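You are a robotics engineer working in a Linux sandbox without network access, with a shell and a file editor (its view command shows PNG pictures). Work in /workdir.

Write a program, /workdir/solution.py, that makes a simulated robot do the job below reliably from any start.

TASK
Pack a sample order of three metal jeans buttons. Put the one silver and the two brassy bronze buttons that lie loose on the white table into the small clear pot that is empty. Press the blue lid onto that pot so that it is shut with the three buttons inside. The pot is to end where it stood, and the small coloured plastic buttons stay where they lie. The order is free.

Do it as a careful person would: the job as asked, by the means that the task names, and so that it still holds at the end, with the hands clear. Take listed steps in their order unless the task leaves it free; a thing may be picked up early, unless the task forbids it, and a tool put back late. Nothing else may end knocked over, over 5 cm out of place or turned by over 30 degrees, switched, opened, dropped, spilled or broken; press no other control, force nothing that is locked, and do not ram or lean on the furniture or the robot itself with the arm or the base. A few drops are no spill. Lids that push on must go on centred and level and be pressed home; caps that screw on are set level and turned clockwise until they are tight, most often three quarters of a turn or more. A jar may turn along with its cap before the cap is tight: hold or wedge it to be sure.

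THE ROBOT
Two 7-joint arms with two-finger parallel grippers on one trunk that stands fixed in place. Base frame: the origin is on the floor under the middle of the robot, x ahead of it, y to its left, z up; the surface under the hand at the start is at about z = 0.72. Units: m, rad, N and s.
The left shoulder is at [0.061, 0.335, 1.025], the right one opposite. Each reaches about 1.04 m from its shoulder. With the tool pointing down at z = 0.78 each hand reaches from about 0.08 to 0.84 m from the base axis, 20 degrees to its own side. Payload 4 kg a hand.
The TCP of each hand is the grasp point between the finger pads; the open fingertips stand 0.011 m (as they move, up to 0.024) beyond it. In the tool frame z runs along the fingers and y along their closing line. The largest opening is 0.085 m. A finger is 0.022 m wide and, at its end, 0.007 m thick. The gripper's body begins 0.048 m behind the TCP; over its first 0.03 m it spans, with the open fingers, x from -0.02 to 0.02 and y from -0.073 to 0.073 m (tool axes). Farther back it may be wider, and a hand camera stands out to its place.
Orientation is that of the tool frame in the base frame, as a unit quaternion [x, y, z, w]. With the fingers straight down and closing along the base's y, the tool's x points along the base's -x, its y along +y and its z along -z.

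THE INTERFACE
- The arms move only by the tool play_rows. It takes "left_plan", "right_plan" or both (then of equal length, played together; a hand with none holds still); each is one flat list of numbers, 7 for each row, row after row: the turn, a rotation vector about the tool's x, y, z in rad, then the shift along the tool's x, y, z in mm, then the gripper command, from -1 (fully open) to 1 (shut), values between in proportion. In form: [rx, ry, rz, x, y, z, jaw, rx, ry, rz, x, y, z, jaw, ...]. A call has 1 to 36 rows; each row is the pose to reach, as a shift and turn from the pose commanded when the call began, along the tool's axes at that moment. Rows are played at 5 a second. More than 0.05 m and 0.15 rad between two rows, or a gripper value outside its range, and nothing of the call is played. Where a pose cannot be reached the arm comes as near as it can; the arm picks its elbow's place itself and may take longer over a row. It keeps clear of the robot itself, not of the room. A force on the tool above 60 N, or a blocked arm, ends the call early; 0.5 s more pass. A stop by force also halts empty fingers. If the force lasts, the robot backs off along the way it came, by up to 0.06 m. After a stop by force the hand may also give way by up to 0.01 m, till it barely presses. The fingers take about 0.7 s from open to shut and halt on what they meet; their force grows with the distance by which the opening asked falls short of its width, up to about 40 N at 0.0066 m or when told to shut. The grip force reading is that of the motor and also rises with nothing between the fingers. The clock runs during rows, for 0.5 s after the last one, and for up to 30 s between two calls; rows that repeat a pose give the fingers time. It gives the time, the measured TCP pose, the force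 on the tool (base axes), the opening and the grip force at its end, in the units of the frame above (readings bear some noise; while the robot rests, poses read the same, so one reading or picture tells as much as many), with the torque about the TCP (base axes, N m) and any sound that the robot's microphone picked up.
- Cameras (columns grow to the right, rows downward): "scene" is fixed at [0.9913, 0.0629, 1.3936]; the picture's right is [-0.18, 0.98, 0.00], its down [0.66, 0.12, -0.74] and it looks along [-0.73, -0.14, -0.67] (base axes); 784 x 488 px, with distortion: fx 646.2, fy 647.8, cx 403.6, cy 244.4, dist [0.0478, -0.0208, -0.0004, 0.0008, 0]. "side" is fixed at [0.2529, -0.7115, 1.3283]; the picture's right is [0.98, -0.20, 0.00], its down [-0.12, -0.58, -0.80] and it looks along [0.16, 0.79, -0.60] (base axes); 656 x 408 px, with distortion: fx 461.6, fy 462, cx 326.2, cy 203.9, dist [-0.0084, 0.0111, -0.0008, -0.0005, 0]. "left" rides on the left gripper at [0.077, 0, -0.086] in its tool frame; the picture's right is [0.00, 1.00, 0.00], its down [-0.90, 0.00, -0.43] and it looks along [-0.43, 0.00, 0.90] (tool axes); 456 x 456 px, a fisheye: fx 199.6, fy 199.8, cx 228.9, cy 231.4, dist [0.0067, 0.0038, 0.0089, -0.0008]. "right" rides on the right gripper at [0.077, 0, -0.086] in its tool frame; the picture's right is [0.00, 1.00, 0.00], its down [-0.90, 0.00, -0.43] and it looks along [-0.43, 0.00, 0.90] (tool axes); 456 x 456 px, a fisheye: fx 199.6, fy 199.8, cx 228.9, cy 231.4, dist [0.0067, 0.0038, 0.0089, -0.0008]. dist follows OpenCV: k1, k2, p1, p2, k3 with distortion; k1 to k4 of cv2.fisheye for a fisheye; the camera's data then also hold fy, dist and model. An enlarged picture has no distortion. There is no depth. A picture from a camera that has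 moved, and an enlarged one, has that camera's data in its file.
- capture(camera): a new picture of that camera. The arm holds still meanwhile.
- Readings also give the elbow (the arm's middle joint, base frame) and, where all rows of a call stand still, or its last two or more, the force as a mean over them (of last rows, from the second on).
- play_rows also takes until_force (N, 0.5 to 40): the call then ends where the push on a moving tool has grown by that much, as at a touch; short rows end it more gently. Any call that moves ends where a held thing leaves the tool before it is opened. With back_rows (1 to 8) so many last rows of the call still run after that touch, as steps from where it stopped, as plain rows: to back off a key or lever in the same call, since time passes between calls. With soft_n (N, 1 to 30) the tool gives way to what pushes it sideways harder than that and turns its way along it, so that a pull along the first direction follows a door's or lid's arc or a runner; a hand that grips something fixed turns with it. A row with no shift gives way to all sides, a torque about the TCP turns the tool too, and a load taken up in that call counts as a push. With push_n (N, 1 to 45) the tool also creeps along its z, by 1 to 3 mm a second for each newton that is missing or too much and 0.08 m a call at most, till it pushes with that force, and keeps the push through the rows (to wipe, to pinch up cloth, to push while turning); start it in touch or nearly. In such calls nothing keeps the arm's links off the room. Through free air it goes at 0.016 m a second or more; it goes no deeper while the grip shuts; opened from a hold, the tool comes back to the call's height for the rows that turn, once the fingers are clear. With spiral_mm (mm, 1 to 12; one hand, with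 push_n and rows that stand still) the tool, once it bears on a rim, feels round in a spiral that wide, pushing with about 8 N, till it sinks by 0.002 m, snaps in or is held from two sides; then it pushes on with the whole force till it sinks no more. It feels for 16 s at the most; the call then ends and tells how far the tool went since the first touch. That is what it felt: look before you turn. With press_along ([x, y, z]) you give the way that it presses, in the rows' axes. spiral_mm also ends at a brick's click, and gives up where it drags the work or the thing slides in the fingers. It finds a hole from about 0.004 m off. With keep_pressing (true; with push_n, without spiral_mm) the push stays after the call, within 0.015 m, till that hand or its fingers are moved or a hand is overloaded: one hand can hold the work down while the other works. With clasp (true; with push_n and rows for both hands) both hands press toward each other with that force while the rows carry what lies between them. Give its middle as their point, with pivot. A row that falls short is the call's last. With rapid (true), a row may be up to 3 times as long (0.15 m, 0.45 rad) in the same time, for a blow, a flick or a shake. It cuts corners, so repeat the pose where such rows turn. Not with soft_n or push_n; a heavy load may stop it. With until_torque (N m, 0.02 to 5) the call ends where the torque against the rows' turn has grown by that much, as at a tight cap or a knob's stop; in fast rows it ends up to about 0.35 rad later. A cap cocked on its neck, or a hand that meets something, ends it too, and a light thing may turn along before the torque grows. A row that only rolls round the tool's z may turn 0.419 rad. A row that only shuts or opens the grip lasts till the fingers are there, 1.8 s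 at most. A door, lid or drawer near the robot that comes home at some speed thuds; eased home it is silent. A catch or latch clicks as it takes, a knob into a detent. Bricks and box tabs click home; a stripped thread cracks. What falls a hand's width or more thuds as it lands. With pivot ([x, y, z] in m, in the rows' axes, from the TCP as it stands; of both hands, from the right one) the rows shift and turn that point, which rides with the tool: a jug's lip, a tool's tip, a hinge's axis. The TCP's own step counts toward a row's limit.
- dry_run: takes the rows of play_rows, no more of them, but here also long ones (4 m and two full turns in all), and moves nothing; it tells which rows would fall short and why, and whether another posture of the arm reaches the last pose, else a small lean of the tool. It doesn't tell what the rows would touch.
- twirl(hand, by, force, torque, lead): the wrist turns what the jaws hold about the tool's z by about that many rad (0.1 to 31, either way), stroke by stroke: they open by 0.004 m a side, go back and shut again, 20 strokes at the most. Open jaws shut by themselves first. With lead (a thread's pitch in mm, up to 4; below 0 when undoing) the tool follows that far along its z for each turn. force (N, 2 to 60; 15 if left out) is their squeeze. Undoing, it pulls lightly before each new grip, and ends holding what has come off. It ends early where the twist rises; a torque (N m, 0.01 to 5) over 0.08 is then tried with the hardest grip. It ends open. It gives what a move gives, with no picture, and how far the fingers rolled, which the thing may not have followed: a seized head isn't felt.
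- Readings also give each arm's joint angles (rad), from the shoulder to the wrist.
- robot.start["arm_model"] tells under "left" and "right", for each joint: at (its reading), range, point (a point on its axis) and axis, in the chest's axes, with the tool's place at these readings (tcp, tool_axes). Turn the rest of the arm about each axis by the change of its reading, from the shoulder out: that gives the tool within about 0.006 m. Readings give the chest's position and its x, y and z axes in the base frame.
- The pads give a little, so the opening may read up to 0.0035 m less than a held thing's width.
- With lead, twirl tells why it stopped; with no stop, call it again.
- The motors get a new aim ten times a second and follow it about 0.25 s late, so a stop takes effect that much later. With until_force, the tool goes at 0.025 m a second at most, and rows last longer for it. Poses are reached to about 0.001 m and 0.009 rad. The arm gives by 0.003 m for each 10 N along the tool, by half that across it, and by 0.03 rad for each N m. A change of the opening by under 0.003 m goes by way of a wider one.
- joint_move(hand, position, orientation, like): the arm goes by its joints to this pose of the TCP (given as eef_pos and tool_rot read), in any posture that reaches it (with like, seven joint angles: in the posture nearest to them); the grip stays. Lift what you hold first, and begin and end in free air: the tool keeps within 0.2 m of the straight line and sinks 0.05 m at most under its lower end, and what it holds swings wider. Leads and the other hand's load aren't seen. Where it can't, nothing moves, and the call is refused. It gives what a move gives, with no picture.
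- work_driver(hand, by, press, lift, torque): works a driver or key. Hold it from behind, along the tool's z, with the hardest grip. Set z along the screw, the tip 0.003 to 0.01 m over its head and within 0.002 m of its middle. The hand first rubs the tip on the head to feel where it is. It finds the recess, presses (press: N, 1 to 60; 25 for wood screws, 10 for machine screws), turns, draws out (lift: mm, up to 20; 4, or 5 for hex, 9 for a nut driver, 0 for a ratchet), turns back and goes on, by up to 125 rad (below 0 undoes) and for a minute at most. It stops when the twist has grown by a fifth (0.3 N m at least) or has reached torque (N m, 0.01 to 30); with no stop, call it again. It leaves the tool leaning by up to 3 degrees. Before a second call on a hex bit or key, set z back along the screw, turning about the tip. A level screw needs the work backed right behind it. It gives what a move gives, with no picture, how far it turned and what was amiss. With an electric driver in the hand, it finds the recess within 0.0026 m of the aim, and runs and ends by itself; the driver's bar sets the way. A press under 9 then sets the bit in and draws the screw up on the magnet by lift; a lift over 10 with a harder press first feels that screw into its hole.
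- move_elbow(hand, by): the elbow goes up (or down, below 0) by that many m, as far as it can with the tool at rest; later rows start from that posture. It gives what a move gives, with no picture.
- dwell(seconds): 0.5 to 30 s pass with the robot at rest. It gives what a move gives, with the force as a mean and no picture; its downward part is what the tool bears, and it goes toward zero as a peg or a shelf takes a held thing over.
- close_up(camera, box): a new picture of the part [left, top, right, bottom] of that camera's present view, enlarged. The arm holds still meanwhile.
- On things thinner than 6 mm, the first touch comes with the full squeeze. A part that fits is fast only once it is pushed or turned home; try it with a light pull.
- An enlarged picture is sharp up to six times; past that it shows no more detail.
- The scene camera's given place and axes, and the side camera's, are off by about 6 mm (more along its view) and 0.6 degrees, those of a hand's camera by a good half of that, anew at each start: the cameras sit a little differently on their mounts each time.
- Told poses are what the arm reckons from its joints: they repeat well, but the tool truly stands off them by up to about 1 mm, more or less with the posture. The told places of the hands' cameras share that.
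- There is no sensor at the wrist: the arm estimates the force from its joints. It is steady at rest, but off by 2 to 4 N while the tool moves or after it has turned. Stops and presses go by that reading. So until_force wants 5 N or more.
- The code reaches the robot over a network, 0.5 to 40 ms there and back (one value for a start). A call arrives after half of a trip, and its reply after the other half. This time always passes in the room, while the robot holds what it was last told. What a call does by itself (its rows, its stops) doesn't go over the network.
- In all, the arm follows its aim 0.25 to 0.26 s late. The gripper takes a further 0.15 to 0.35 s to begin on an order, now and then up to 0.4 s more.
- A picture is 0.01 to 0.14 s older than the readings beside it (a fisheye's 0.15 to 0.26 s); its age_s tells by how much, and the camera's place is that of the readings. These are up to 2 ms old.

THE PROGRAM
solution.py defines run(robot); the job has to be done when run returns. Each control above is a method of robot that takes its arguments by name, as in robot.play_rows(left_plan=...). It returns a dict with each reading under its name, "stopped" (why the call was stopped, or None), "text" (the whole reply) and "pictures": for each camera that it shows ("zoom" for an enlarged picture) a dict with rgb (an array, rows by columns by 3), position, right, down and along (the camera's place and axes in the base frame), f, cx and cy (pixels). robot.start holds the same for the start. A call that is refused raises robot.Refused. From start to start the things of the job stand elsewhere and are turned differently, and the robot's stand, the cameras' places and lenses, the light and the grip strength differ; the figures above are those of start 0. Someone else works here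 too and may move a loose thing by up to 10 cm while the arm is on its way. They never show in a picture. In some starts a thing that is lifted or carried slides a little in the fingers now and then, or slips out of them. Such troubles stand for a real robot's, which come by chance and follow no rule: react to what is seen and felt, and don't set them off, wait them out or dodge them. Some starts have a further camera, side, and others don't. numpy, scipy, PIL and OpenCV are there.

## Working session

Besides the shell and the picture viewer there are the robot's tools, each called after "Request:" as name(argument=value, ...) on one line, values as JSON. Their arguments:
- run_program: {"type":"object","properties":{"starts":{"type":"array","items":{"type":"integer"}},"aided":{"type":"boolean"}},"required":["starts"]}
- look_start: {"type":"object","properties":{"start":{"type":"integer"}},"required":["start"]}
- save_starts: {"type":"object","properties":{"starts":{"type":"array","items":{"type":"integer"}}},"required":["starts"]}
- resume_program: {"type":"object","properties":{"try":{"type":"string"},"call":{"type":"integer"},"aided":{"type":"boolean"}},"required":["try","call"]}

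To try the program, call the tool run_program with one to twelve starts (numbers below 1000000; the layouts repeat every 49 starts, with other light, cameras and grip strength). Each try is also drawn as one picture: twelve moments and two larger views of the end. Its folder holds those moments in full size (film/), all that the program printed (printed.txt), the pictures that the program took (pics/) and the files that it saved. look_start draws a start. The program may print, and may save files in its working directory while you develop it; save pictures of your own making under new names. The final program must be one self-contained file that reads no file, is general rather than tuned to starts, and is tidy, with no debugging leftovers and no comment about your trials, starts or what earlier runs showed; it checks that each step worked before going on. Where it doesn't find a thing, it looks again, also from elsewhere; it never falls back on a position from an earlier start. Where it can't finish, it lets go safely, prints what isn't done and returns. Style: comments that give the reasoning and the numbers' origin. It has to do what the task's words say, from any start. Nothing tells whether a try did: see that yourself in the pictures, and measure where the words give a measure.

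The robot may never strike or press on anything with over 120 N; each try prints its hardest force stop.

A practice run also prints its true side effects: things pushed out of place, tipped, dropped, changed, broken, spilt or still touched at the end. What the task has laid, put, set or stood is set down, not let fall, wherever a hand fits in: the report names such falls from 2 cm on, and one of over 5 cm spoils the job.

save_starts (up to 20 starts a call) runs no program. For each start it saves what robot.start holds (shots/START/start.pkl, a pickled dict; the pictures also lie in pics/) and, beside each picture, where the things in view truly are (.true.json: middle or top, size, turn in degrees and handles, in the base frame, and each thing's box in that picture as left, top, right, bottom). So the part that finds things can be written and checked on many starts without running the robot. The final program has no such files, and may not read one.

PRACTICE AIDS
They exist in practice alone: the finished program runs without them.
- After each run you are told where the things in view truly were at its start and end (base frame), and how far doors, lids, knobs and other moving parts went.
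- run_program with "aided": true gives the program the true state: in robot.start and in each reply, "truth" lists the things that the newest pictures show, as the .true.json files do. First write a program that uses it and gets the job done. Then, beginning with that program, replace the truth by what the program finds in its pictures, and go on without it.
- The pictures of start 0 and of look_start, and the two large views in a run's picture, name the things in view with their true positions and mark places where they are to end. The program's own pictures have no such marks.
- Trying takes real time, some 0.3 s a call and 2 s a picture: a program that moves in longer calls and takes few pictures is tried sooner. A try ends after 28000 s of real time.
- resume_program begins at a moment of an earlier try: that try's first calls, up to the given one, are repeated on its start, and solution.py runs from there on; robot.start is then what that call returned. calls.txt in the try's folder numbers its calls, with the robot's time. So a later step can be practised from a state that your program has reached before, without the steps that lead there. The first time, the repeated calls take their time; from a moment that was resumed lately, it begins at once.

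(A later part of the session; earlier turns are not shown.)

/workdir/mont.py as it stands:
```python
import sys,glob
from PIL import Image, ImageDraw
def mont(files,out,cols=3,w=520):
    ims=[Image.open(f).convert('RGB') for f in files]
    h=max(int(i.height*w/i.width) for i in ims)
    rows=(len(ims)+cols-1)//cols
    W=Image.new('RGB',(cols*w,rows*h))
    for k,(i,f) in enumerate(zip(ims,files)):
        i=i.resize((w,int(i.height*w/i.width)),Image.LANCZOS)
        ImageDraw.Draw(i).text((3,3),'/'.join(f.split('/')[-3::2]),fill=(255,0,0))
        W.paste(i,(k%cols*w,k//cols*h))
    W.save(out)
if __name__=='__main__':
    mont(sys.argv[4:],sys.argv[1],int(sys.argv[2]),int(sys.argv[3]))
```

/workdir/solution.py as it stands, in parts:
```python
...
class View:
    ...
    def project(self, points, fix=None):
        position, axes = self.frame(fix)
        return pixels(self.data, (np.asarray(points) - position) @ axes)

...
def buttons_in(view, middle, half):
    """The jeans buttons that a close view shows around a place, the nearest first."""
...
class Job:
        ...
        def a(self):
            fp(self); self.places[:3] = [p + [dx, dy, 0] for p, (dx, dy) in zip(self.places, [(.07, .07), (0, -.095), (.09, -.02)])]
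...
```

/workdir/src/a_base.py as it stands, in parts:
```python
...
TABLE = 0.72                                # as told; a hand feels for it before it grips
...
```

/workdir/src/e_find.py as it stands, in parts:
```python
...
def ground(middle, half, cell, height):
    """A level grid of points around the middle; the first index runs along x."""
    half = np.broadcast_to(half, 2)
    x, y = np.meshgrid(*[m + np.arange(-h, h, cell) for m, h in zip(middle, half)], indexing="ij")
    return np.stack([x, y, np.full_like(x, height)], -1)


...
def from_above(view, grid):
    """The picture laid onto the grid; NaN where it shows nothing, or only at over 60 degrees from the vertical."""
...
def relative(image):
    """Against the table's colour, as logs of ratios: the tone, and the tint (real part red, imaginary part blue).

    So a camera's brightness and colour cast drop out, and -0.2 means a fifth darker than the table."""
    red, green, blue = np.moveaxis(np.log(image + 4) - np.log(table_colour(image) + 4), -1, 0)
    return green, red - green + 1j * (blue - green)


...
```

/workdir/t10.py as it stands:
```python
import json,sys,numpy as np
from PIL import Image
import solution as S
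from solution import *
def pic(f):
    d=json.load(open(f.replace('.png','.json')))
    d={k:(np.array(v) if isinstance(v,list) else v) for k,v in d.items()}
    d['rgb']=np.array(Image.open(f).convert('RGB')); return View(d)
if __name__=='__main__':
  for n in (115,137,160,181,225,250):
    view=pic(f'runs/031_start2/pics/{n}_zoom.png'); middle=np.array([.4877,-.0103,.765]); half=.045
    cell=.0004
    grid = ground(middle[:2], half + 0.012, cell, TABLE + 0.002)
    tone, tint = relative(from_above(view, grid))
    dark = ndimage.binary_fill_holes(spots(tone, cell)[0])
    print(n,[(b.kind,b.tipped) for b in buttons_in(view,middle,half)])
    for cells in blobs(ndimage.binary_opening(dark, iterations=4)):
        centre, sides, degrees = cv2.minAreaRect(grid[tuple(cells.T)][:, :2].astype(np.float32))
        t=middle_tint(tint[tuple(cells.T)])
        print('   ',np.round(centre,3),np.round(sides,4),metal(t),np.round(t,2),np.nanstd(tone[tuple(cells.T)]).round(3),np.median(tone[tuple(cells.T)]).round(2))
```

Request:
run_program(starts=[12,1,13,6,20,29,576633,22,19,18])

```text
start 12: the program ran to its end; ended at 408 s after 273 calls; force stops 0; side effects: none; picture: runs/037_start12/film.png
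truly, at the start (base frame, m): 20 mm jeans button middle [0.448, -0.407, 0.724], turned -12.0 degrees; stock pot middle [0.567, -0.19, 0.742], turned -142.0 degrees; 17 mm bronze jeans button middle [0.386, -0.241, 0.724], turned -44.0 degrees; 17 mm bronze jeans button middle [0.356, -0.019, 0.724], turned -103.0 degrees; marker cap middle [0.665, 0.06, 0.73], turned 80.0 degrees; pot lid middle [0.52, 0.15, 0.725], turned 90.0 degrees; marker pen middle [0.714, 0.053, 0.729], turned 80.0 degrees; packing slip middle [0.67, 0.145, 0.72], its own corners [[0.707, 0.093, 0.72], [0.707, 0.197, 0.72], [0.633, 0.197, 0.72], [0.633, 0.093, 0.72]], 100% lying open; folded cloth middle [0.587, -0.538, 0.722], its own corners [[0.712, -0.656, 0.721], [0.712, -0.413, 0.721], [0.646, -0.412, 0.722], [0.636, -0.664, 0.721]], 61% lying open; 20 mm bronze jeans button middle [0.787, -0.014, 0.727], turned -98.0 degrees; 20 mm bronze jeans button middle [0.787, -0.036, 0.727], turned -150.0 degrees; sorting pot middle [0.805, -0.025, 0.742], turned 84.0 degrees; 20 mm bronze jeans button middle [0.805, -0.025, 0.727], turned 104.0 degrees; 13 mm shank button middle [0.7, -0.21, 0.723], turned 140.0 degrees; 20 mm bronze jeans button middle [0.823, -0.014, 0.727], turned 12.0 degrees
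truly, at the end (base frame, m): 20 mm jeans button middle [0.566, -0.187, 0.728], turned -144.0 degrees; stock pot middle [0.565, -0.19, 0.742], turned -146.0 degrees; 17 mm bronze jeans button middle [0.549, -0.201, 0.727], turned -2.0 degrees; 17 mm bronze jeans button middle [0.584, -0.178, 0.727], turned -87.0 degrees; folded cloth middle [0.587, -0.538, 0.722], its own corners [[0.712, -0.656, 0.721], [0.712, -0.413, 0.721], [0.646, -0.412, 0.722], [0.636, -0.664, 0.721]], 61% lying open; pot lid middle [0.565, -0.19, 0.764], turned 124.0 degrees; big tub lid middle [0.305, -0.75, 0.725], turned 90.0 degrees
Setback: INJECTED 1
Setback: INJECTED 3
Setback: INJECTED 5
Done: the three buttons are in the pot, the lid has snapped shut, and the pot is 2 mm from where it stood.

start 1: the program ran to its end; ended at 427 s after 303 calls; force stops 0; side effects: none; picture: runs/037_start1/film.png
truly, at the start (base frame, m): 20 mm jeans button middle [0.338, -0.119, 0.724], turned -58.0 degrees; stock pot middle [0.546, -0.133, 0.742], turned -50.0 degrees; 17 mm bronze jeans button middle [0.441, 0.014, 0.724], turned -55.0 degrees; 17 mm bronze jeans button middle [0.404, -0.247, 0.724], turned -90.0 degrees; pot lid middle [0.52, 0.15, 0.725], turned 90.0 degrees; packing slip middle [0.67, 0.145, 0.72], its own corners [[0.707, 0.093, 0.72], [0.707, 0.197, 0.72], [0.633, 0.197, 0.72], [0.633, 0.093, 0.72]], 100% lying open; marker cap middle [0.665, 0.06, 0.73], turned 80.0 degrees; marker pen middle [0.714, 0.053, 0.729], turned 80.0 degrees; ink pad middle [0.8, 0.145, 0.728], turned 90.0 degrees; 20 mm bronze jeans button middle [0.787, -0.014, 0.727], turned -98.0 degrees; 13 mm shank button middle [0.7, -0.21, 0.723], turned 140.0 degrees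; folded cloth middle [0.588, -0.538, 0.722], its own corners [[0.712, -0.656, 0.721], [0.712, -0.413, 0.721], [0.646, -0.412, 0.722], [0.637, -0.664, 0.721]], 61% lying open; sorting pot middle [0.805, -0.025, 0.742], turned 84.0 degrees; 20 mm bronze jeans button middle [0.787, -0.036, 0.727], turned -150.0 degrees; 20 mm bronze jeans button middle [0.805, -0.025, 0.727], turned 104.0 degrees; 20 mm bronze jeans button middle [0.823, -0.014, 0.727], turned 12.0 degrees
truly, at the end (base frame, m): 20 mm jeans button middle [0.53, -0.147, 0.727], turned -19.0 degrees; stock pot middle [0.547, -0.133, 0.742], turned -50.0 degrees; 17 mm bronze jeans button middle [0.547, -0.133, 0.727], turned -17.0 degrees; 17 mm bronze jeans button middle [0.564, -0.119, 0.727], turned -51.0 degrees; folded cloth middle [0.588, -0.538, 0.722], its own corners [[0.712, -0.656, 0.721], [0.712, -0.413, 0.721], [0.646, -0.412, 0.722], [0.637, -0.664, 0.721]], 61% lying open; big tub lid middle [0.305, -0.75, 0.725], turned 90.0 degrees; pot lid middle [0.547, -0.133, 0.764], turned 130.0 degrees
Setback: the pot is not where it was
Setback: the pot is not where it was
Done: the three buttons are in the pot, the lid has snapped shut, and the pot is 1 mm from where it stood.

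start 13: the program ran to its end; ended at 335 s after 232 calls; force stops 0; side effects: none; picture: runs/037_start13/film.png
truly, at the start (base frame, m): 20 mm jeans button middle [0.262, -0.347, 0.724], turned -61.0 degrees; stock pot middle [0.506, -0.19, 0.742], turned -83.0 degrees; 17 mm bronze jeans button middle [0.29, 0.018, 0.724], turned 113.0 degrees; 17 mm bronze jeans button middle [0.382, 0.007, 0.724], turned 48.0 degrees; pot lid middle [0.52, 0.1, 0.725], turned 90.0 degrees; marker cap middle [0.665, 0.01, 0.73], turned 80.0 degrees; packing slip middle [0.67, 0.095, 0.72], its own corners [[0.707, 0.043, 0.72], [0.707, 0.147, 0.72], [0.633, 0.147, 0.72], [0.633, 0.043, 0.72]], 100% lying open; marker pen middle [0.714, 0.003, 0.729], turned 80.0 degrees; ink pad middle [0.8, 0.095, 0.728], turned 90.0 degrees; 20 mm bronze jeans button middle [0.787, -0.064, 0.727], turned -98.0 degrees; sorting pot middle [0.805, -0.075, 0.742], turned 84.0 degrees; folded cloth middle [0.588, -0.588, 0.722], its own corners [[0.712, -0.706, 0.721], [0.712, -0.463, 0.721], [0.646, -0.462, 0.722], [0.637, -0.714, 0.721]], 61% lying open
truly, at the end (base frame, m): 20 mm jeans button middle [0.262, -0.347, 0.724], turned -61.0 degrees; stock pot middle [0.505, -0.19, 0.742], turned -83.0 degrees; 17 mm bronze jeans button middle [0.29, 0.018, 0.724], turned 113.0 degrees; 17 mm bronze jeans button middle [0.382, 0.007, 0.724], turned 48.0 degrees; pot lid middle [0.505, -0.19, 0.764], turned 97.0 degrees; folded cloth middle [0.588, -0.588, 0.722], its own corners [[0.712, -0.706, 0.721], [0.712, -0.463, 0.721], [0.646, -0.462, 0.722], [0.637, -0.714, 0.721]], 61% lying open; big tub lid middle [0.305, -0.8, 0.725], turned 90.0 degrees
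truly, parts that move: digital scale tare button slides from 0 (shut) to 2 (open) mm: -0 at the start, -0 to -0 on the way, -0 at the end
Setback: the lid does not go over the rim
Done: the three buttons are in the pot, the lid has snapped shut, and the pot is 1 mm from where it stood.

start 6: the program ran to its end; ended at 313 s after 222 calls; force stops 0; side effects: none; picture: runs/037_start6/film.png
truly, at the start (base frame, m): 20 mm jeans button middle [0.408, -0.013, 0.724], turned -50.0 degrees; stock pot middle [0.563, -0.105, 0.742], turned -62.0 degrees; 17 mm bronze jeans button middle [0.321, -0.144, 0.724], turned -153.0 degrees; 17 mm bronze jeans button middle [0.311, -0.355, 0.724], turned 155.0 degrees; pot lid middle [0.52, 0.1, 0.725], turned 90.0 degrees; folded cloth middle [0.587, -0.588, 0.722], its own corners [[0.712, -0.706, 0.721], [0.712, -0.463, 0.721], [0.646, -0.462, 0.722], [0.636, -0.714, 0.721]], 61% lying open; 13 mm shank button middle [0.7, -0.26, 0.723], turned 140.0 degrees; marker cap middle [0.665, 0.01, 0.73], turned 80.0 degrees; packing slip middle [0.67, 0.095, 0.72], its own corners [[0.707, 0.043, 0.72], [0.707, 0.147, 0.72], [0.633, 0.147, 0.72], [0.633, 0.043, 0.72]], 100% lying open; 14 mm shank button middle [0.79, -0.405, 0.723], turned 172.0 degrees
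truly, at the end (base frame, m): 20 mm jeans button middle [0.408, -0.013, 0.724], turned -50.0 degrees; stock pot middle [0.564, -0.103, 0.742], turned -62.0 degrees; 17 mm bronze jeans button middle [0.321, -0.144, 0.724], turned -153.0 degrees; 17 mm bronze jeans button middle [0.311, -0.355, 0.724], turned 155.0 degrees; folded cloth middle [0.587, -0.588, 0.722], its own corners [[0.712, -0.706, 0.721], [0.712, -0.463, 0.721], [0.646, -0.462, 0.722], [0.636, -0.714, 0.721]], 61% lying open; big tub lid middle [0.305, -0.8, 0.725], turned 90.0 degrees; pot lid middle [0.564, -0.103, 0.764], turned 118.0 degrees
Setback: the lid is not between the hands
Setback: the lid is not between the hands
Setback: the pot is not to be seen
Done: the three buttons are in the pot, the lid has snapped shut, and the pot is 1 mm from where it stood.

start 20: the program ran to its end; ended at 310 s after 222 calls; force stops 0; side effects: stock pot copper was pushed out of place; picture: runs/037_start20/film.png
truly, at the start (base frame, m): 20 mm jeans button middle [0.334, -0.088, 0.724], turned -140.0 degrees; stock pot middle [0.617, -0.294, 0.742], turned -147.0 degrees; 17 mm bronze jeans button middle [0.297, -0.051, 0.724], turned -112.0 degrees; 17 mm bronze jeans button middle [0.431, -0.259, 0.724], turned -177.0 degrees; pot lid middle [0.52, 0.15, 0.725], turned 90.0 degrees; folded cloth middle [0.588, -0.538, 0.722], its own corners [[0.712, -0.656, 0.721], [0.712, -0.413, 0.721], [0.646, -0.412, 0.722], [0.637, -0.664, 0.721]], 61% lying open; marker cap middle [0.665, 0.06, 0.73], turned 80.0 degrees; 17 mm jeans button middle [0.73, -0.569, 0.73], turned 29.0 degrees; 14 mm shank button middle [0.736, -0.556, 0.727], turned -129.0 degrees; 14 mm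 shank button middle [0.727, -0.604, 0.737], turned 13.0 degrees; 20 mm copper jeans button middle [0.743, -0.587, 0.733], turned -21.0 degrees; packing slip middle [0.67, 0.145, 0.72], its own corners [[0.707, 0.093, 0.72], [0.707, 0.197, 0.72], [0.633, 0.197, 0.72], [0.633, 0.093, 0.72]], 100% lying open; 13 mm shank button middle [0.7, -0.21, 0.723], turned 140.0 degrees; 14 mm shank button middle [0.735, -0.621, 0.741], turned -64.0 degrees; 20 mm bronze jeans button middle [0.757, -0.564, 0.728], turned -31.0 degrees; 17 mm jeans button middle [0.737, -0.628, 0.737], turned -100.0 degrees
truly, at the end (base frame, m): 20 mm jeans button middle [0.334, -0.088, 0.724], turned -140.0 degrees; stock pot middle [0.663, -0.263, 0.742], turned -147.0 degrees; 17 mm bronze jeans button middle [0.297, -0.051, 0.724], turned -112.0 degrees; 17 mm bronze jeans button middle [0.431, -0.259, 0.724], turned -177.0 degrees; folded cloth middle [0.588, -0.538, 0.722], its own corners [[0.712, -0.656, 0.721], [0.712, -0.413, 0.721], [0.646, -0.412, 0.722], [0.637, -0.664, 0.721]], 61% lying open; big tub lid middle [0.305, -0.75, 0.725], turned 90.0 degrees; pot lid middle [0.663, -0.263, 0.764], turned 124.0 degrees
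Setback: the lid is not between the hands
Setback: the lid is not between the hands
Done: the three buttons are in the pot, the lid has snapped shut, and the pot is 2 mm from where it stood.

start 29: the program ran to its end; ended at 314 s after 222 calls; force stops 0; side effects: none; picture: runs/037_start29/film.png
truly, at the start (base frame, m): 20 mm jeans button middle [0.335, -0.36, 0.724], turned -90.0 degrees; stock pot middle [0.53, -0.121, 0.742], turned 6.0 degrees; 17 mm bronze jeans button middle [0.367, -0.042, 0.724], turned 179.0 degrees; 17 mm bronze jeans button middle [0.377, -0.279, 0.724], turned -53.0 degrees; pot lid middle [0.57, 0.1, 0.725], turned 90.0 degrees; marker cap middle [0.715, 0.01, 0.73], turned 80.0 degrees; packing slip middle [0.72, 0.095, 0.72], its own corners [[0.757, 0.043, 0.72], [0.757, 0.147, 0.72], [0.683, 0.147, 0.72], [0.683, 0.043, 0.72]], 100% lying open; marker pen middle [0.764, 0.003, 0.729], turned 80.0 degrees; folded cloth middle [0.637, -0.588, 0.722], its own corners [[0.762, -0.706, 0.721], [0.762, -0.463, 0.721], [0.696, -0.462, 0.722], [0.686, -0.714, 0.721]], 61% lying open
truly, at the end (base frame, m): 20 mm jeans button middle [0.335, -0.36, 0.724], turned -90.0 degrees; stock pot middle [0.529, -0.12, 0.742], turned 6.0 degrees; 17 mm bronze jeans button middle [0.367, -0.042, 0.724], turned 179.0 degrees; 17 mm bronze jeans button middle [0.377, -0.279, 0.724], turned -53.0 degrees; folded cloth middle [0.637, -0.588, 0.722], its own corners [[0.762, -0.706, 0.721], [0.762, -0.463, 0.721], [0.696, -0.462, 0.722], [0.686, -0.714, 0.721]], 61% lying open; pot lid middle [0.529, -0.12, 0.764], turned 96.0 degrees; big tub lid middle [0.355, -0.8, 0.725], turned 90.0 degrees
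Setback: the lid is not between the hands
Setback: the lid is not between the hands
Setback: the pot is not to be seen
Done: the three buttons are in the pot, the lid has snapped shut, and the pot is 2 mm from where it stood.

start 576633: the program ran to its end; ended at 360 s after 253 calls; force stops 0; side effects: none; picture: runs/037_start576633/film.png
truly, at the start (base frame, m): 20 mm jeans button middle [0.338, -0.119, 0.724], turned -58.0 degrees; stock pot middle [0.546, -0.133, 0.742], turned -50.0 degrees; 17 mm bronze jeans button middle [0.441, 0.014, 0.724], turned -55.0 degrees; 17 mm bronze jeans button middle [0.404, -0.247, 0.724], turned -90.0 degrees; pot lid middle [0.52, 0.15, 0.725], turned 90.0 degrees; packing slip middle [0.67, 0.145, 0.72], its own corners [[0.707, 0.093, 0.72], [0.707, 0.197, 0.72], [0.633, 0.197, 0.72], [0.633, 0.093, 0.72]], 100% lying open; marker cap middle [0.665, 0.06, 0.73], turned 80.0 degrees; marker pen middle [0.714, 0.053, 0.729], turned 80.0 degrees; ink pad middle [0.8, 0.145, 0.728], turned 90.0 degrees; sorting pot middle [0.805, -0.025, 0.742], turned 84.0 degrees
truly, at the end (base frame, m): 20 mm jeans button middle [0.564, -0.115, 0.736], turned -22.0 degrees; stock pot middle [0.548, -0.131, 0.742], turned -51.0 degrees; 17 mm bronze jeans button middle [0.531, -0.144, 0.727], turned -18.0 degrees; 17 mm bronze jeans button middle [0.565, -0.116, 0.727], turned -50.0 degrees; folded cloth middle [0.588, -0.538, 0.722], its own corners [[0.712, -0.656, 0.721], [0.712, -0.413, 0.721], [0.646, -0.412, 0.722], [0.637, -0.664, 0.721]], 61% lying open; big tub lid middle [0.305, -0.75, 0.725], turned 90.0 degrees; pot lid middle [0.548, -0.131, 0.764], turned 129.0 degrees
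Setback: stopped in row 9 (right hand): the held thing left the tool; the commanded pose is now the measured one
Done: the three buttons are in the pot, the lid has snapped shut, and the pot is 1 mm from where it stood.

start 22: the program ran to its end; ended at 696 s after 457 calls; force stops 0; side effects: none; picture: runs/037_start22/film.png
truly, at the start (base frame, m): 20 mm jeans button middle [0.26, -0.057, 0.724], turned -177.0 degrees; stock pot middle [0.565, -0.179, 0.742], turned 126.0 degrees; 17 mm bronze jeans button middle [0.42, 0.108, 0.724], turned 82.0 degrees; 17 mm bronze jeans button middle [0.397, -0.248, 0.724], turned -18.0 degrees; pot lid middle [0.52, 0.2, 0.725], turned 90.0 degrees; marker cap middle [0.665, 0.11, 0.73], turned 80.0 degrees; folded cloth middle [0.588, -0.488, 0.722], its own corners [[0.712, -0.606, 0.721], [0.712, -0.363, 0.721], [0.646, -0.362, 0.722], [0.637, -0.614, 0.721]], 61% lying open; marker pen middle [0.714, 0.103, 0.729], turned 80.0 degrees; packing slip middle [0.67, 0.195, 0.72], its own corners [[0.707, 0.143, 0.72], [0.707, 0.247, 0.72], [0.633, 0.247, 0.72], [0.633, 0.143, 0.72]], 100% lying open; 20 mm bronze jeans button middle [0.787, 0.036, 0.727], turned -98.0 degrees; 20 mm bronze jeans button middle [0.787, 0.014, 0.727], turned -150.0 degrees; sorting pot middle [0.805, 0.025, 0.742], turned 84.0 degrees; 20 mm copper jeans button middle [0.743, -0.537, 0.733], turned -21.0 degrees; 20 mm bronze jeans button middle [0.757, -0.514, 0.728], turned -31.0 degrees; 20 mm bronze jeans button middle [0.805, 0.025, 0.727], turned 104.0 degrees; big button tub middle [0.786, -0.53, 0.764], turned 89.0 degrees
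truly, at the end (base frame, m): 20 mm jeans button middle [0.582, -0.166, 0.736], turned -143.0 degrees; stock pot middle [0.565, -0.179, 0.742], turned 126.0 degrees; 17 mm bronze jeans button middle [0.546, -0.19, 0.727], turned 117.0 degrees; 17 mm bronze jeans button middle [0.583, -0.166, 0.727], turned 18.0 degrees; folded cloth middle [0.588, -0.488, 0.722], its own corners [[0.712, -0.606, 0.721], [0.712, -0.363, 0.721], [0.646, -0.362, 0.722], [0.637, -0.614, 0.721]], 61% lying open; big tub lid middle [0.305, -0.7, 0.725], turned 90.0 degrees; pot lid middle [0.52, 0.2, 0.725], turned 90.0 degrees
truly, parts that move: digital scale tare button slides from 0 (shut) to 2 (open) mm: -0 at the start, -0 to -0 on the way, -0 at the end
Setback: the fingers missed the button
Setback: the fingers missed the button
Setback: the fingers missed the button
Setback: the fingers missed the button
Setback: the fingers missed the button
Setback: the fingers missed the button
Setback: the fingers missed the button
Setback: the fingers missed the button
Setback: the fingers missed the button
Setback: the fingers missed the button
Setback: the fingers missed the button
Setback: the fingers missed the button
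Setback: the fingers missed the button
Setback: the fingers missed the button
Setback: the fingers missed the button
Setback: the fingers missed the button
Setback: the fingers missed the button
Setback: the fingers missed the button
Setback: the fingers missed the button
Setback: the fingers missed the button
Not done: the pot is open and lacks these buttons: bronze.

start 19: the program ran to its end; ended at 332 s after 229 calls; force stops 0; side effects: none; picture: runs/037_start19/film.png
truly, at the start (base frame, m): 20 mm jeans button middle [0.452, -0.365, 0.724], turned 132.0 degrees; stock pot middle [0.575, -0.157, 0.742], turned -121.0 degrees; 17 mm bronze jeans button middle [0.368, -0.163, 0.724], turned 79.0 degrees; 17 mm bronze jeans button middle [0.343, -0.276, 0.724], turned -35.0 degrees; pot lid middle [0.57, 0.1, 0.725], turned 90.0 degrees; folded cloth middle [0.637, -0.588, 0.722], its own corners [[0.762, -0.706, 0.721], [0.762, -0.463, 0.721], [0.696, -0.462, 0.722], [0.686, -0.714, 0.721]], 61% lying open; marker cap middle [0.715, 0.01, 0.73], turned 80.0 degrees; packing slip middle [0.72, 0.095, 0.72], its own corners [[0.757, 0.043, 0.72], [0.757, 0.147, 0.72], [0.683, 0.147, 0.72], [0.683, 0.043, 0.72]], 100% lying open; 17 mm jeans button middle [0.78, -0.62, 0.73], turned 29.0 degrees; 14 mm shank button middle [0.775, -0.637, 0.73], turned -76.0 degrees; 14 mm shank button middle [0.786, -0.606, 0.727], turned -129.0 degrees; 14 mm shank button middle [0.784, -0.636, 0.728], turned 173.0 degrees; 20 mm copper jeans button middle [0.792, -0.637, 0.733], turned -21.0 degrees; marker pen middle [0.764, 0.003, 0.729], turned 80.0 degrees; 17 mm jeans button middle [0.783, -0.646, 0.727], turned 111.0 degrees; 20 mm bronze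 jeans button middle [0.807, -0.615, 0.728], turned -31.0 degrees
truly, at the end (base frame, m): 20 mm jeans button middle [0.562, -0.179, 0.727], turned -179.0 degrees; stock pot middle [0.574, -0.157, 0.742], turned -120.0 degrees; 17 mm bronze jeans button middle [0.563, -0.176, 0.736], turned 118.0 degrees; 17 mm bronze jeans button middle [0.585, -0.138, 0.727], turned 24.0 degrees; folded cloth middle [0.637, -0.588, 0.722], its own corners [[0.762, -0.706, 0.721], [0.762, -0.463, 0.721], [0.696, -0.462, 0.722], [0.686, -0.714, 0.721]], 61% lying open; pot lid middle [0.574, -0.157, 0.764], turned 60.0 degrees; big tub lid middle [0.355, -0.8, 0.725], turned 90.0 degrees
truly, parts that move: digital scale tare button slides from 0 (shut) to 2 (open) mm: -0 at the start, -0 to -0 on the way, -0 at the end
Done: the three buttons are in the pot, the lid has snapped shut, and the pot is 1 mm from where it stood.

start 18: the program ran to its end; ended at 374 s after 271 calls; force stops 0; side effects: none; picture: runs/037_start18/film.png
truly, at the start (base frame, m): 20 mm jeans button middle [0.361, -0.424, 0.724], turned 67.0 degrees; stock pot middle [0.61, -0.121, 0.742], turned 123.0 degrees; 17 mm bronze jeans button middle [0.438, -0.352, 0.724], turned -168.0 degrees; 17 mm bronze jeans button middle [0.397, -0.304, 0.724], turned -48.0 degrees; pot lid middle [0.52, 0.1, 0.725], turned 90.0 degrees; folded cloth middle [0.587, -0.588, 0.722], its own corners [[0.712, -0.706, 0.721], [0.712, -0.463, 0.721], [0.646, -0.462, 0.722], [0.636, -0.714, 0.721]], 61% lying open; 17 mm jeans button middle [0.73, -0.62, 0.73], turned 29.0 degrees; 14 mm shank button middle [0.736, -0.606, 0.727], turned -129.0 degrees; 14 mm shank button middle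 [0.735, -0.671, 0.741], turned -64.0 degrees; marker cap middle [0.665, 0.01, 0.73], turned 80.0 degrees; 20 mm copper jeans button middle [0.742, -0.637, 0.733], turned -21.0 degrees; 17 mm jeans button middle [0.737, -0.678, 0.737], turned -100.0 degrees; 17 mm jeans button middle [0.729, -0.691, 0.737], turned 156.0 degrees; 17 mm jeans button middle [0.743, -0.691, 0.744], turned 177.0 degrees; 20 mm bronze jeans button middle [0.757, -0.615, 0.728], turned -31.0 degrees; 17 mm jeans button middle [0.757, -0.645, 0.737], turned -38.0 degrees
truly, at the end (base frame, m): 20 mm jeans button middle [0.361, -0.424, 0.724], turned 67.0 degrees; stock pot middle [0.61, -0.121, 0.742], turned 123.0 degrees; 17 mm bronze jeans button middle [0.592, -0.133, 0.727], turned -145.0 degrees; 17 mm bronze jeans button middle [0.629, -0.109, 0.727], turned -28.0 degrees; folded cloth middle [0.587, -0.588, 0.722], its own corners [[0.712, -0.706, 0.721], [0.712, -0.463, 0.721], [0.646, -0.462, 0.722], [0.636, -0.714, 0.721]], 61% lying open; big tub lid middle [0.305, -0.8, 0.725], turned 90.0 degrees
Setback: no further loose button is to be seen
Setback: no further loose button is to be seen
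Setback: no further loose button is to be seen
Not done: the pot is open and lacks these buttons: silver.
```

```bash
cd /workdir; sed -n 4,40p runs/037_start20/log.txt | cut -c1-210; echo; grep -n -A32 "^survey" runs/037_start22/log.txt | sed -n 24,62p | cut -c1-330; for s in 576633 19 18; do echo == $s; grep -E "^survey|^button" runs/037_start$s/log.txt | cut -c1-200; done
```

```text
survey [[6.3, ([ 0.434, -0.256])], [5.0, ([ 0.301, -0.05 ])], [4.3, ([ 0.336, -0.085])], [1.0, ([ 0.428, -0.085])], [0.8, ([0.665, 0.133])], [0.8, ([0.679, 0.124])]]
pot right [[([ 0.6165, -0.292 ]), 33.2, 1.0], [([ 0.6165, -0.292 ]), 33.2, 1.0]] 1.0
room [0.5196 0.1501 0.72  ] 0.1798 0.246
lid [-0.6  0.2  0.8] [-0.1  0.   0.2] [0.83 0.8 ]
lid [ 1.1 -0.3  0.3] [ 1.  -0.1 -0.2] [0.71 0.71]
DROPPED
lid [0. 0. 0.] [0. 0. 0.] [0.33 0.3  0.   0.  ]
SETBACK the lid is not between the hands
lid [ 0.3 -2.8  1.8] [-0.4 -0.1 -0.2] [0.01 0.01]
SETBACK the lid is not between the hands
pot right [[([ 0.6181, -0.2885]), 30.7, 0.3354], [([ 0.5959, -0.3066]), 31.9, 0.3415], [([ 0.5924, -0.3031]), 34.9, 0.439]] 0.439
pot right [[([ 0.6605, -0.2626]), 32.2, 0.7622], [([ 0.6605, -0.2626]), 32.2, 0.7622], [([ 0.672 , -0.2459]), -3.1, 0.4817], [([ 0.6779, -0.278 ]), 25.6, 0.4024]] 0.7622
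pot right [[([ 0.6603, -0.2631]), 32.1, 0.7622], [([ 0.6603, -0.2631]), 32.1, 0.7622], [([ 0.6817, -0.2691]), 12.0, 0.4695]] 0.7622
pot right [[([ 0.6601, -0.2632]), 32.1, 0.75], [([ 0.6601, -0.2632]), 32.1, 0.75], [([ 0.6715, -0.2561]), 32.0, 0.6646], [([ 0.6848, -0.2723]), 19.9, 0.4329]] 0.75
packed []
survey [[6.0, ([ 0.433, -0.256])], [4.5, ([ 0.336, -0.087])], [3.0, ([ 0.299, -0.05 ])], [1.0, ([ 0.227, -0.067])], [1.0, ([ 0.228, -0.016])], [1.0, ([ 0.503, -0.344])], [1.0, ([ 0.224, -0.319])], [1.0, ([ 0.22
loose lid [ 0.5867 -0.3136  0.7436] [  8.2546 -26.7924  33.3225] [1.0, 0.9891, 1.0]
room [ 0.5867 -0.3136  0.7436] 33.9752 0.0427
lid [-0.1  1.2 -0.4] [ 0.1 -0.4  0.2] [0.64 0.64]
lid [-0.2 -1.2 -0.9] [-2.1  0.6 -0.1] [0.71 0.72]
lid [-0.1 -0.3 -0.2] [-0.2  0.9 -0.6] [1.   1.   0.68 0.72]
lid [ 0.3  0.5 -0.1] [ 0.7  0.5 -0.9] [1.   1.   0.42 0.43 0.7  0.72]
lid [ 0.1 -0.4 -0.3] [0.  1.7 0.8] [0.71 0.72]
hooked True [ 0.6705 -0.2684  0.7615]
loose lid [ 0.6593 -0.2616  0.7601] [ 0.0517 -0.0528 33.9744] [1.0, 1.0, 1.0]
press [ 0.0034  0.0006 -0.0009] ['snap']
after -0.0012

27-button right [ 0.9338 -0.2815] [[([ 0.9402, -0.2792]), 'bronze', True]]
28-lifted 0.0004 0.002
29-SETBACK the fingers missed the button
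30-pot right [[([ 0.5644, -0.1784]), 36.0, 1.0], [([ 0.5644, -0.1784]), 36.0, 1.0]] 1.0
31-packed [['silver', False], ['bronze', False]]
32-button right [ 0.9396 -0.2786] [[([ 0.9407, -0.279 ]), 'bronze', True]]
33-lifted 0.0005 0.002
34-SETBACK the fingers missed the button
35-pot right [[([ 0.5642, -0.1788]), 36.0, 1.0], [([ 0.5642, -0.1789]), 36.0, 1.0], [([ 0.5806, -0.2024]), 34.0, 0.5488]] 1.0
36-packed [['silver', False], ['bronze', False]]
37-button right [ 0.9396 -0.2785] [[([ 0.9405, -0.2792]), 'bronze', True]]
38-lifted 0.0005 0.002
39-SETBACK the fingers missed the button
40-pot right [[([ 0.5646, -0.1783]), 36.0, 1.0], [([ 0.5646, -0.1783]), 36.0, 1.0]] 1.0
41-packed [['silver', False], ['bronze', False]]
42-button right [ 0.9396 -0.2789] [[([ 0.94  , -0.2787]), 'bronze', True]]
43-lifted 0.0006 0.0024
44-SETBACK the fingers missed the button
45-pot right [[([ 0.5645, -0.1783]), 35.9, 1.0], [([ 0.5645, -0.1783]), 35.9, 1.0], [([ 0.5909, -0.1885]), -0.6, 0.6463]] 1.0
46-packed [['silver', False], ['bronze', False]]
47-button right [ 0.9399 -0.2789] [[([ 0.9401, -0.2789]), 'bronze', True]]
48-lifted 0.0006 0.0024
49-SETBACK the fingers missed the button
50-pot right [[([ 0.5644, -0.1787]), 36.0, 1.0], [([ 0.5644, -0.1787]), 36.0, 1.0], [([ 0.5807, -0.1867]), 12.9, 0.4207]] 1.0
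51-packed [['silver', False], ['bronze', False]]
52-button right [ 0.9393 -0.2796] [[([ 0.9403, -0.2794]), 'bronze', True]]
53-lifted 0.0004 0.0031
54-SETBACK the fingers missed the button
55-pot right [[([ 0.5641, -0.1784]), 36.0, 1.0], [([ 0.5641, -0.1784]), 36.0, 1.0], [([ 0.5796, -0.2   ]), 35.4, 0.628], [([ 0.5855, -0.1864]), 0.5, 0.5]] 1.0
56-packed [['silver', False], ['bronze', False]]
== 576633
survey [[7.0, ([ 0.407, -0.245])], [6.0, ([0.443, 0.015])], [6.0, ([ 0.339, -0.116])], [1.0, ([ 0.789, -0.009])], [1.0, ([ 0.788, -0.031])], [0.8, ([0.643, 0.13 ])], [0.8, ([0.655, 0.181])], [0.6, ([0
button right [ 0.407 -0.245] [[([ 0.406 , -0.2472]), 'bronze', False]]
button right [0.4433 0.0148] [[([0.4427, 0.0138]), 'bronze', False]]
button right [ 0.3391 -0.1161] [[([ 0.3393, -0.1187]), 'silver', False]]
button right [ 0.4296 -0.1592] [[([ 0.4206, -0.1482]), 'silver', False]]
survey [[6.4, ([ 0.557, -0.119])], [4.9, ([ 0.529, -0.145])], [1.0, ([ 0.22 , -0.487])], [1.0, ([ 0.649, -0.403])], [1.0, ([ 0.789, -0.009])], [1.0, ([ 0.789, -0.032])]]
button right [ 0.2198 -0.487 ] []
button right [ 0.6491 -0.4026] []
button right [ 0.7887 -0.0086] [[([ 0.7877, -0.0148]), 'big bronze', False], [([ 0.8061, -0.026 ]), 'big bronze', False], [([ 0.8249, -0.0148]), 'big bronze', False]]
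button right [ 0.7886 -0.0321] [[([ 0.7876, -0.0367]), 'big bronze', False], [([ 0.7872, -0.0147]), 'big bronze', False], [([ 0.8056, -0.0255]), 'big bronze', False], [([ 0.8244, -0.0139]), 'big bronz
== 19
survey [[6.0, ([ 0.348, -0.274])], [5.0, ([ 0.457, -0.362])], [5.0, ([ 0.37, -0.16])], [1.0, ([0.436, 0.182])], [1.0, ([ 0.425, -0.114])], [1.0, ([ 0.337, -0.29 ])], [1.0, ([ 0.365, -0.175])], [1.0, (
button right [ 0.3477 -0.2743] [[([ 0.3443, -0.2761]), 'bronze', False]]
button right [ 0.4568 -0.3617] [[([ 0.4538, -0.3655]), 'silver', False]]
button right [ 0.3698 -0.1598] [[([ 0.3688, -0.1632]), 'bronze', False]]
survey [[5.1, ([ 0.561, -0.178])], [4.0, ([ 0.587, -0.137])], [1.0, ([0.221, 0.349])], [1.0, ([ 0.584, -0.15 ])], [1.0, ([ 0.847, -0.063])]]
button right [0.2205 0.3493] []
button right [ 0.8474 -0.0634] [[([ 0.8368, -0.064 ]), 'big bronze', False], [([ 0.8552, -0.0752]), 'big bronze', False], [([ 0.874 , -0.0636]), 'big bronze', False]]
== 18
survey [[6.0, ([ 0.402, -0.303])], [6.0, ([ 0.442, -0.351])], [4.0, ([ 0.363, -0.42 ])], [1.2, ([0.656, 0.133])], [1.2, ([0.641, 0.099])], [1.2, ([0.665, 0.103])], [1.0, ([ 0.414, -0.113])], [1.0, ([0
button right [ 0.402  -0.3032] [[([ 0.3982, -0.3046]), 'bronze', False]]
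button right [ 0.4423 -0.3511] [[([ 0.4389, -0.3525]), 'bronze', False]]
button right [ 0.3629 -0.4205] []
survey [[5.4, ([ 0.365, -0.422])], [5.1, ([ 0.593, -0.133])], [4.0, ([ 0.63 , -0.109])], [1.2, ([0.674, 0.102])], [1.0, ([ 0.548, -0.227])], [1.0, ([ 0.783, -0.087])], [1.0, ([ 0.214, -0.46 ])], [1.0,
button right [ 0.3653 -0.4217] []
button left [0.6743 0.1018] []
button right [ 0.5475 -0.227 ] []
button right [ 0.7829 -0.0871] [[([ 0.7867, -0.0861]), 'big bronze', False], [([ 0.7867, -0.0641]), 'big bronze', False], [([ 0.8047, -0.0753]), 'big bronze', False], [([ 0.8235, -0.0641]), 'big bronz
button right [ 0.2136 -0.4601] []
button right [0.5183 0.1768] []
button left [0.6413 0.0965] []
button left [0.6548 0.1303] []
button left [0.6743 0.0748] []
button left [0.6833 0.0545] []
survey [[5.0, ([ 0.365, -0.423])], [4.0, ([ 0.595, -0.133])], [3.4, ([ 0.629, -0.108])], [1.6, ([0.644, 0.078])], [1.6, ([0.676, 0.108])], [1.0, ([0.518, 0.177])], [0.8, ([0.642, 0.056])], [0.8, ([0.6
button right [ 0.3645 -0.4232] []
button right [0.6435 0.0778] []
button left [0.6758 0.1078] []
button right [0.5183 0.1768] []
button right [0.642  0.0559] []
button left [0.6413 0.0965] []
button left [0.6548 0.1303] []
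button left [0.6833 0.0545] []
button right [0.6495 0.0095] []
```

View /workdir/runs/037_start20/film.png

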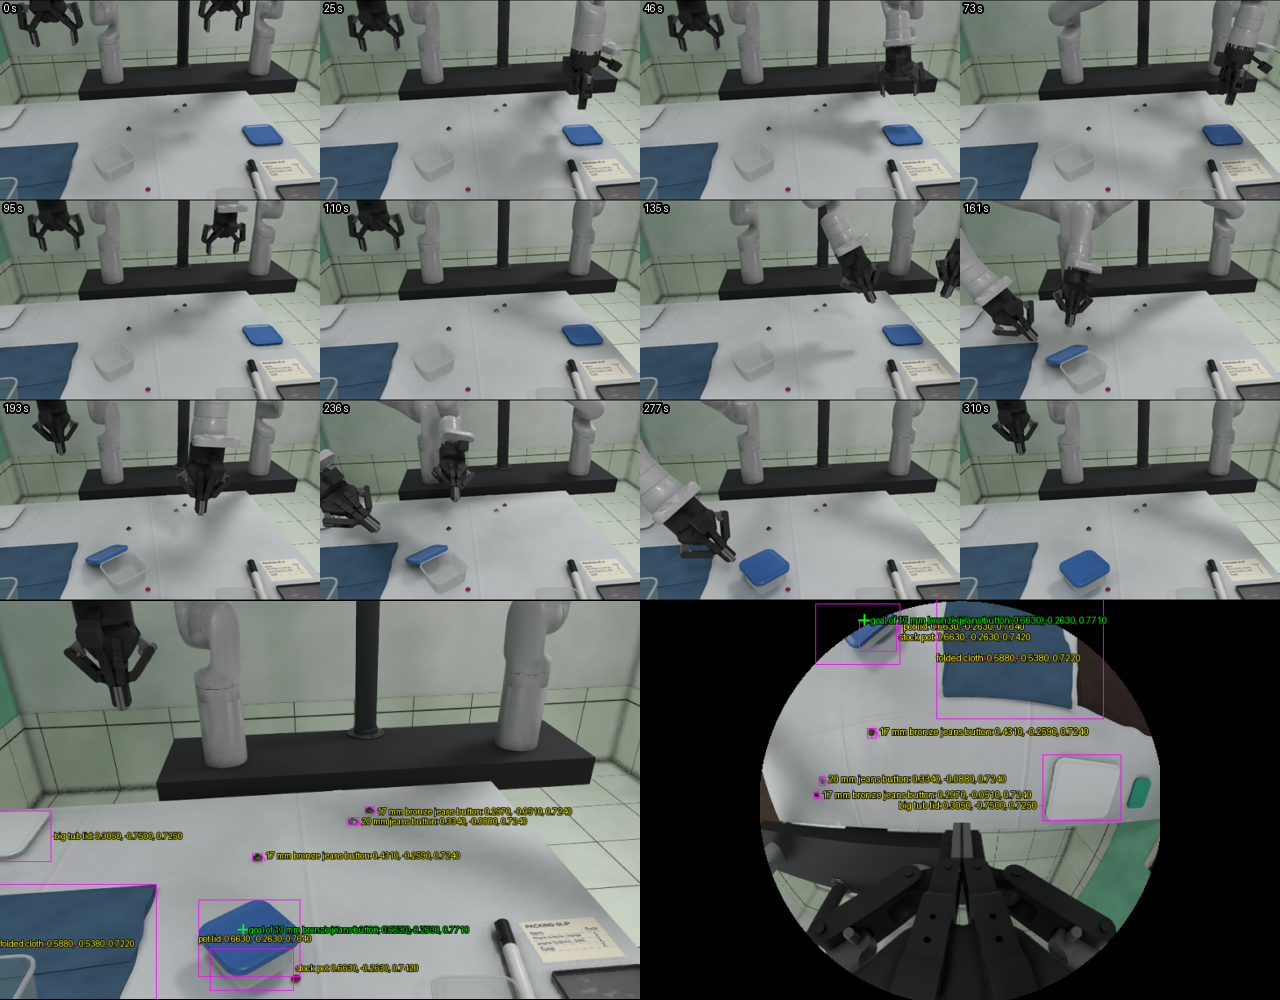

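```bash
cd /workdir && cat > t18.py <<'EOF'
import glob,sys
from t10 import *
import solution as S
ims=[]; om=S.metal
def spy(t,slack=0.0):
    print('   tint',round(float(np.median(t.real)),2),round(float(np.median(t.imag)),2),om(t,slack)); return om(t,slack)
S.metal=spy
c=np.array([.94,-.279,.72]); n=0
for f in sorted(glob.glob('runs/037_start22/pics/*_zoom.png')):
    v=pic(f); uv=v.project(c); h,w=v.rgb.shape[:2]
    if abs(uv[0]-w/2)<.2*w and abs(uv[1]-h/2)<.25*h:
        print(f,buttons_in(v,c,.02)); ims.append(f); n+=1
        if n==3: break
print(*ims)
import os; os.system('python mont.py v/a.png 3 450 '+' '.join(ims))
EOF
python t18.py; grep -h -o '"name": "[^"]*"' shots/*/pics/*.true.json shots/*/*.true.json 2>/dev/null | sort | uniq -c | sort -rn | head -40
```

```text
   tint 0.54 -1.98 bronze
   tint -0.01 -0.01 silver
   tint 0.56 -2.2 bronze
   tint -0.01 -0.01 silver
   tint 0.56 -2.21 bronze
   tint -0.02 -0.01 silver
runs/037_start22/pics/185_zoom.png [Button(p=array([ 0.94133838, -0.28106912,  0.72      ]), kind='bronze', tipped=True)]
   tint 0.56 -2.13 bronze
   tint -0.0 -0.01 silver
   tint -0.0 -0.01 silver
   tint 0.57 -2.34 bronze
   tint -0.0 -0.01 silver
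   tint -0.0 -0.01 silver
   tint 0.57 -2.34 bronze
runs/037_start22/pics/187_zoom.png [Button(p=array([ 0.94081472, -0.28081597,  0.72      ]), kind='bronze', tipped=True)]
   tint 0.54 -2.01 bronze
   tint -0.02 -0.01 silver
   tint 0.56 -2.2 bronze
   tint -0.01 -0.01 silver
   tint -0.02 -0.01 silver
   tint 0.56 -2.22 bronze
   tint -0.01 -0.01 silver
runs/037_start22/pics/202_zoom.png [Button(p=array([ 0.94159105, -0.28061302,  0.72      ]), kind='bronze', tipped=True)]
runs/037_start22/pics/185_zoom.png runs/037_start22/pics/187_zoom.png runs/037_start22/pics/202_zoom.png
    240 "name": "17 mm bronze jeans button"
    124 "name": "20 mm bronze jeans button"
    120 "name": "stock pot"
    120 "name": "pot lid"
    120 "name": "20 mm jeans button"
    104 "name": "marker cap"
    100 "name": "folded cloth"
     96 "name": "packing slip"
     96 "name": "14 mm shank button"
     76 "name": "marker pen"
     68 "name": "13 mm shank button"
     60 "name": "17 mm jeans button"
     32 "name": "sorting pot"
     28 "name": "ink pad"
     24 "name": "20 mm copper jeans button"
     12 "name": "big button tub"
      4 "name": "digital scale"
      4 "name": "big tub lid"
```

View /workdir/v/a.png

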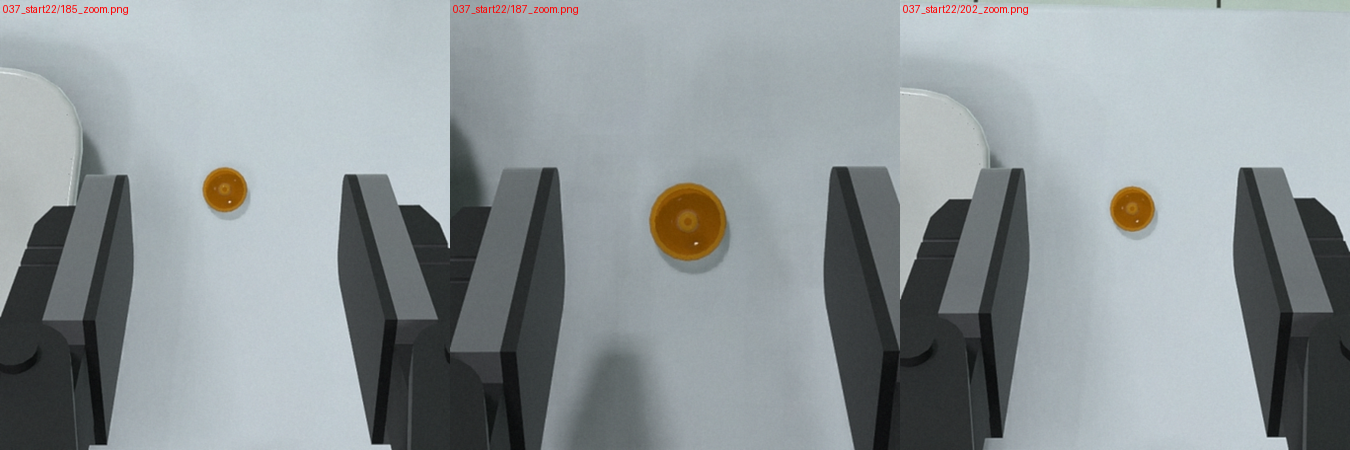

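```bash
cd /workdir && cat > t19.py <<'EOF'
import glob,sys,re,pickle
from t10 import *
from multiprocessing import Pool
def tint_at(v,p,r):
    grid=ground(p[:2],.06,.0005,TABLE+.002); tone,tint=relative(from_above(v,grid))
    t=tint[np.linalg.norm(grid-p,axis=-1)<r]; return np.median(t.real),np.median(t.imag)
def one(run):
    out=[]
    for f in sorted(glob.glob(run+'/pics/*_zoom.png'))[15:32]:
        v=pic(f); d=v.data; h,w=v.rgb.shape[:2]
        ray=np.array(d['along'])+d['right']*(w/2-d['cx'])/d['f']+d['down']*(h/2-d['cy'])/d['f']
        c=d['position']+ray*(TABLE-d['position'][2])/ray[2]
        for b in buttons_in(v,c,.035):
            out.append((b.kind,b.tipped,*tint_at(v,b.p,.006),f))
    return out
if __name__=='__main__':
    R=sum(Pool(2).map(one,sorted(glob.glob('runs/03[156]_*'))),[])
    pickle.dump(R,open('v/tints.pkl','wb'))
    for k in ('silver','bronze','big bronze'):
        for t in (False,True):
            A=np.array([r[2:4] for r in R if r[0]==k and r[1]==t])
            if len(A): print(k,t,len(A),np.nanpercentile(A,[0,2,50,98,100],axis=0).round(2).T.tolist())
EOF
OMP_NUM_THREADS=1 timeout 570 python t19.py
```

```text
silver False 129 [[-0.01, -0.01, 0.01, 0.02, 0.03], [-0.1, -0.1, -0.08, -0.06, -0.06]]
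silver True 5 [[0.01, 0.01, 0.01, 0.02, 0.02], [-0.08, -0.08, -0.07, -0.07, -0.07]]
bronze False 260 [[0.1, 0.11, 0.13, 0.15, 0.15], [-0.51, -0.49, -0.43, -0.41, -0.4]]
bronze True 15 [[-0.01, -0.01, 0.1, 0.13, 0.13], [-0.45, -0.45, -0.39, -0.0, 0.0]]
big bronze False 9 [[0.13, 0.13, 0.14, 0.14, 0.14], [-0.39, -0.39, -0.39, -0.38, -0.38]]
```

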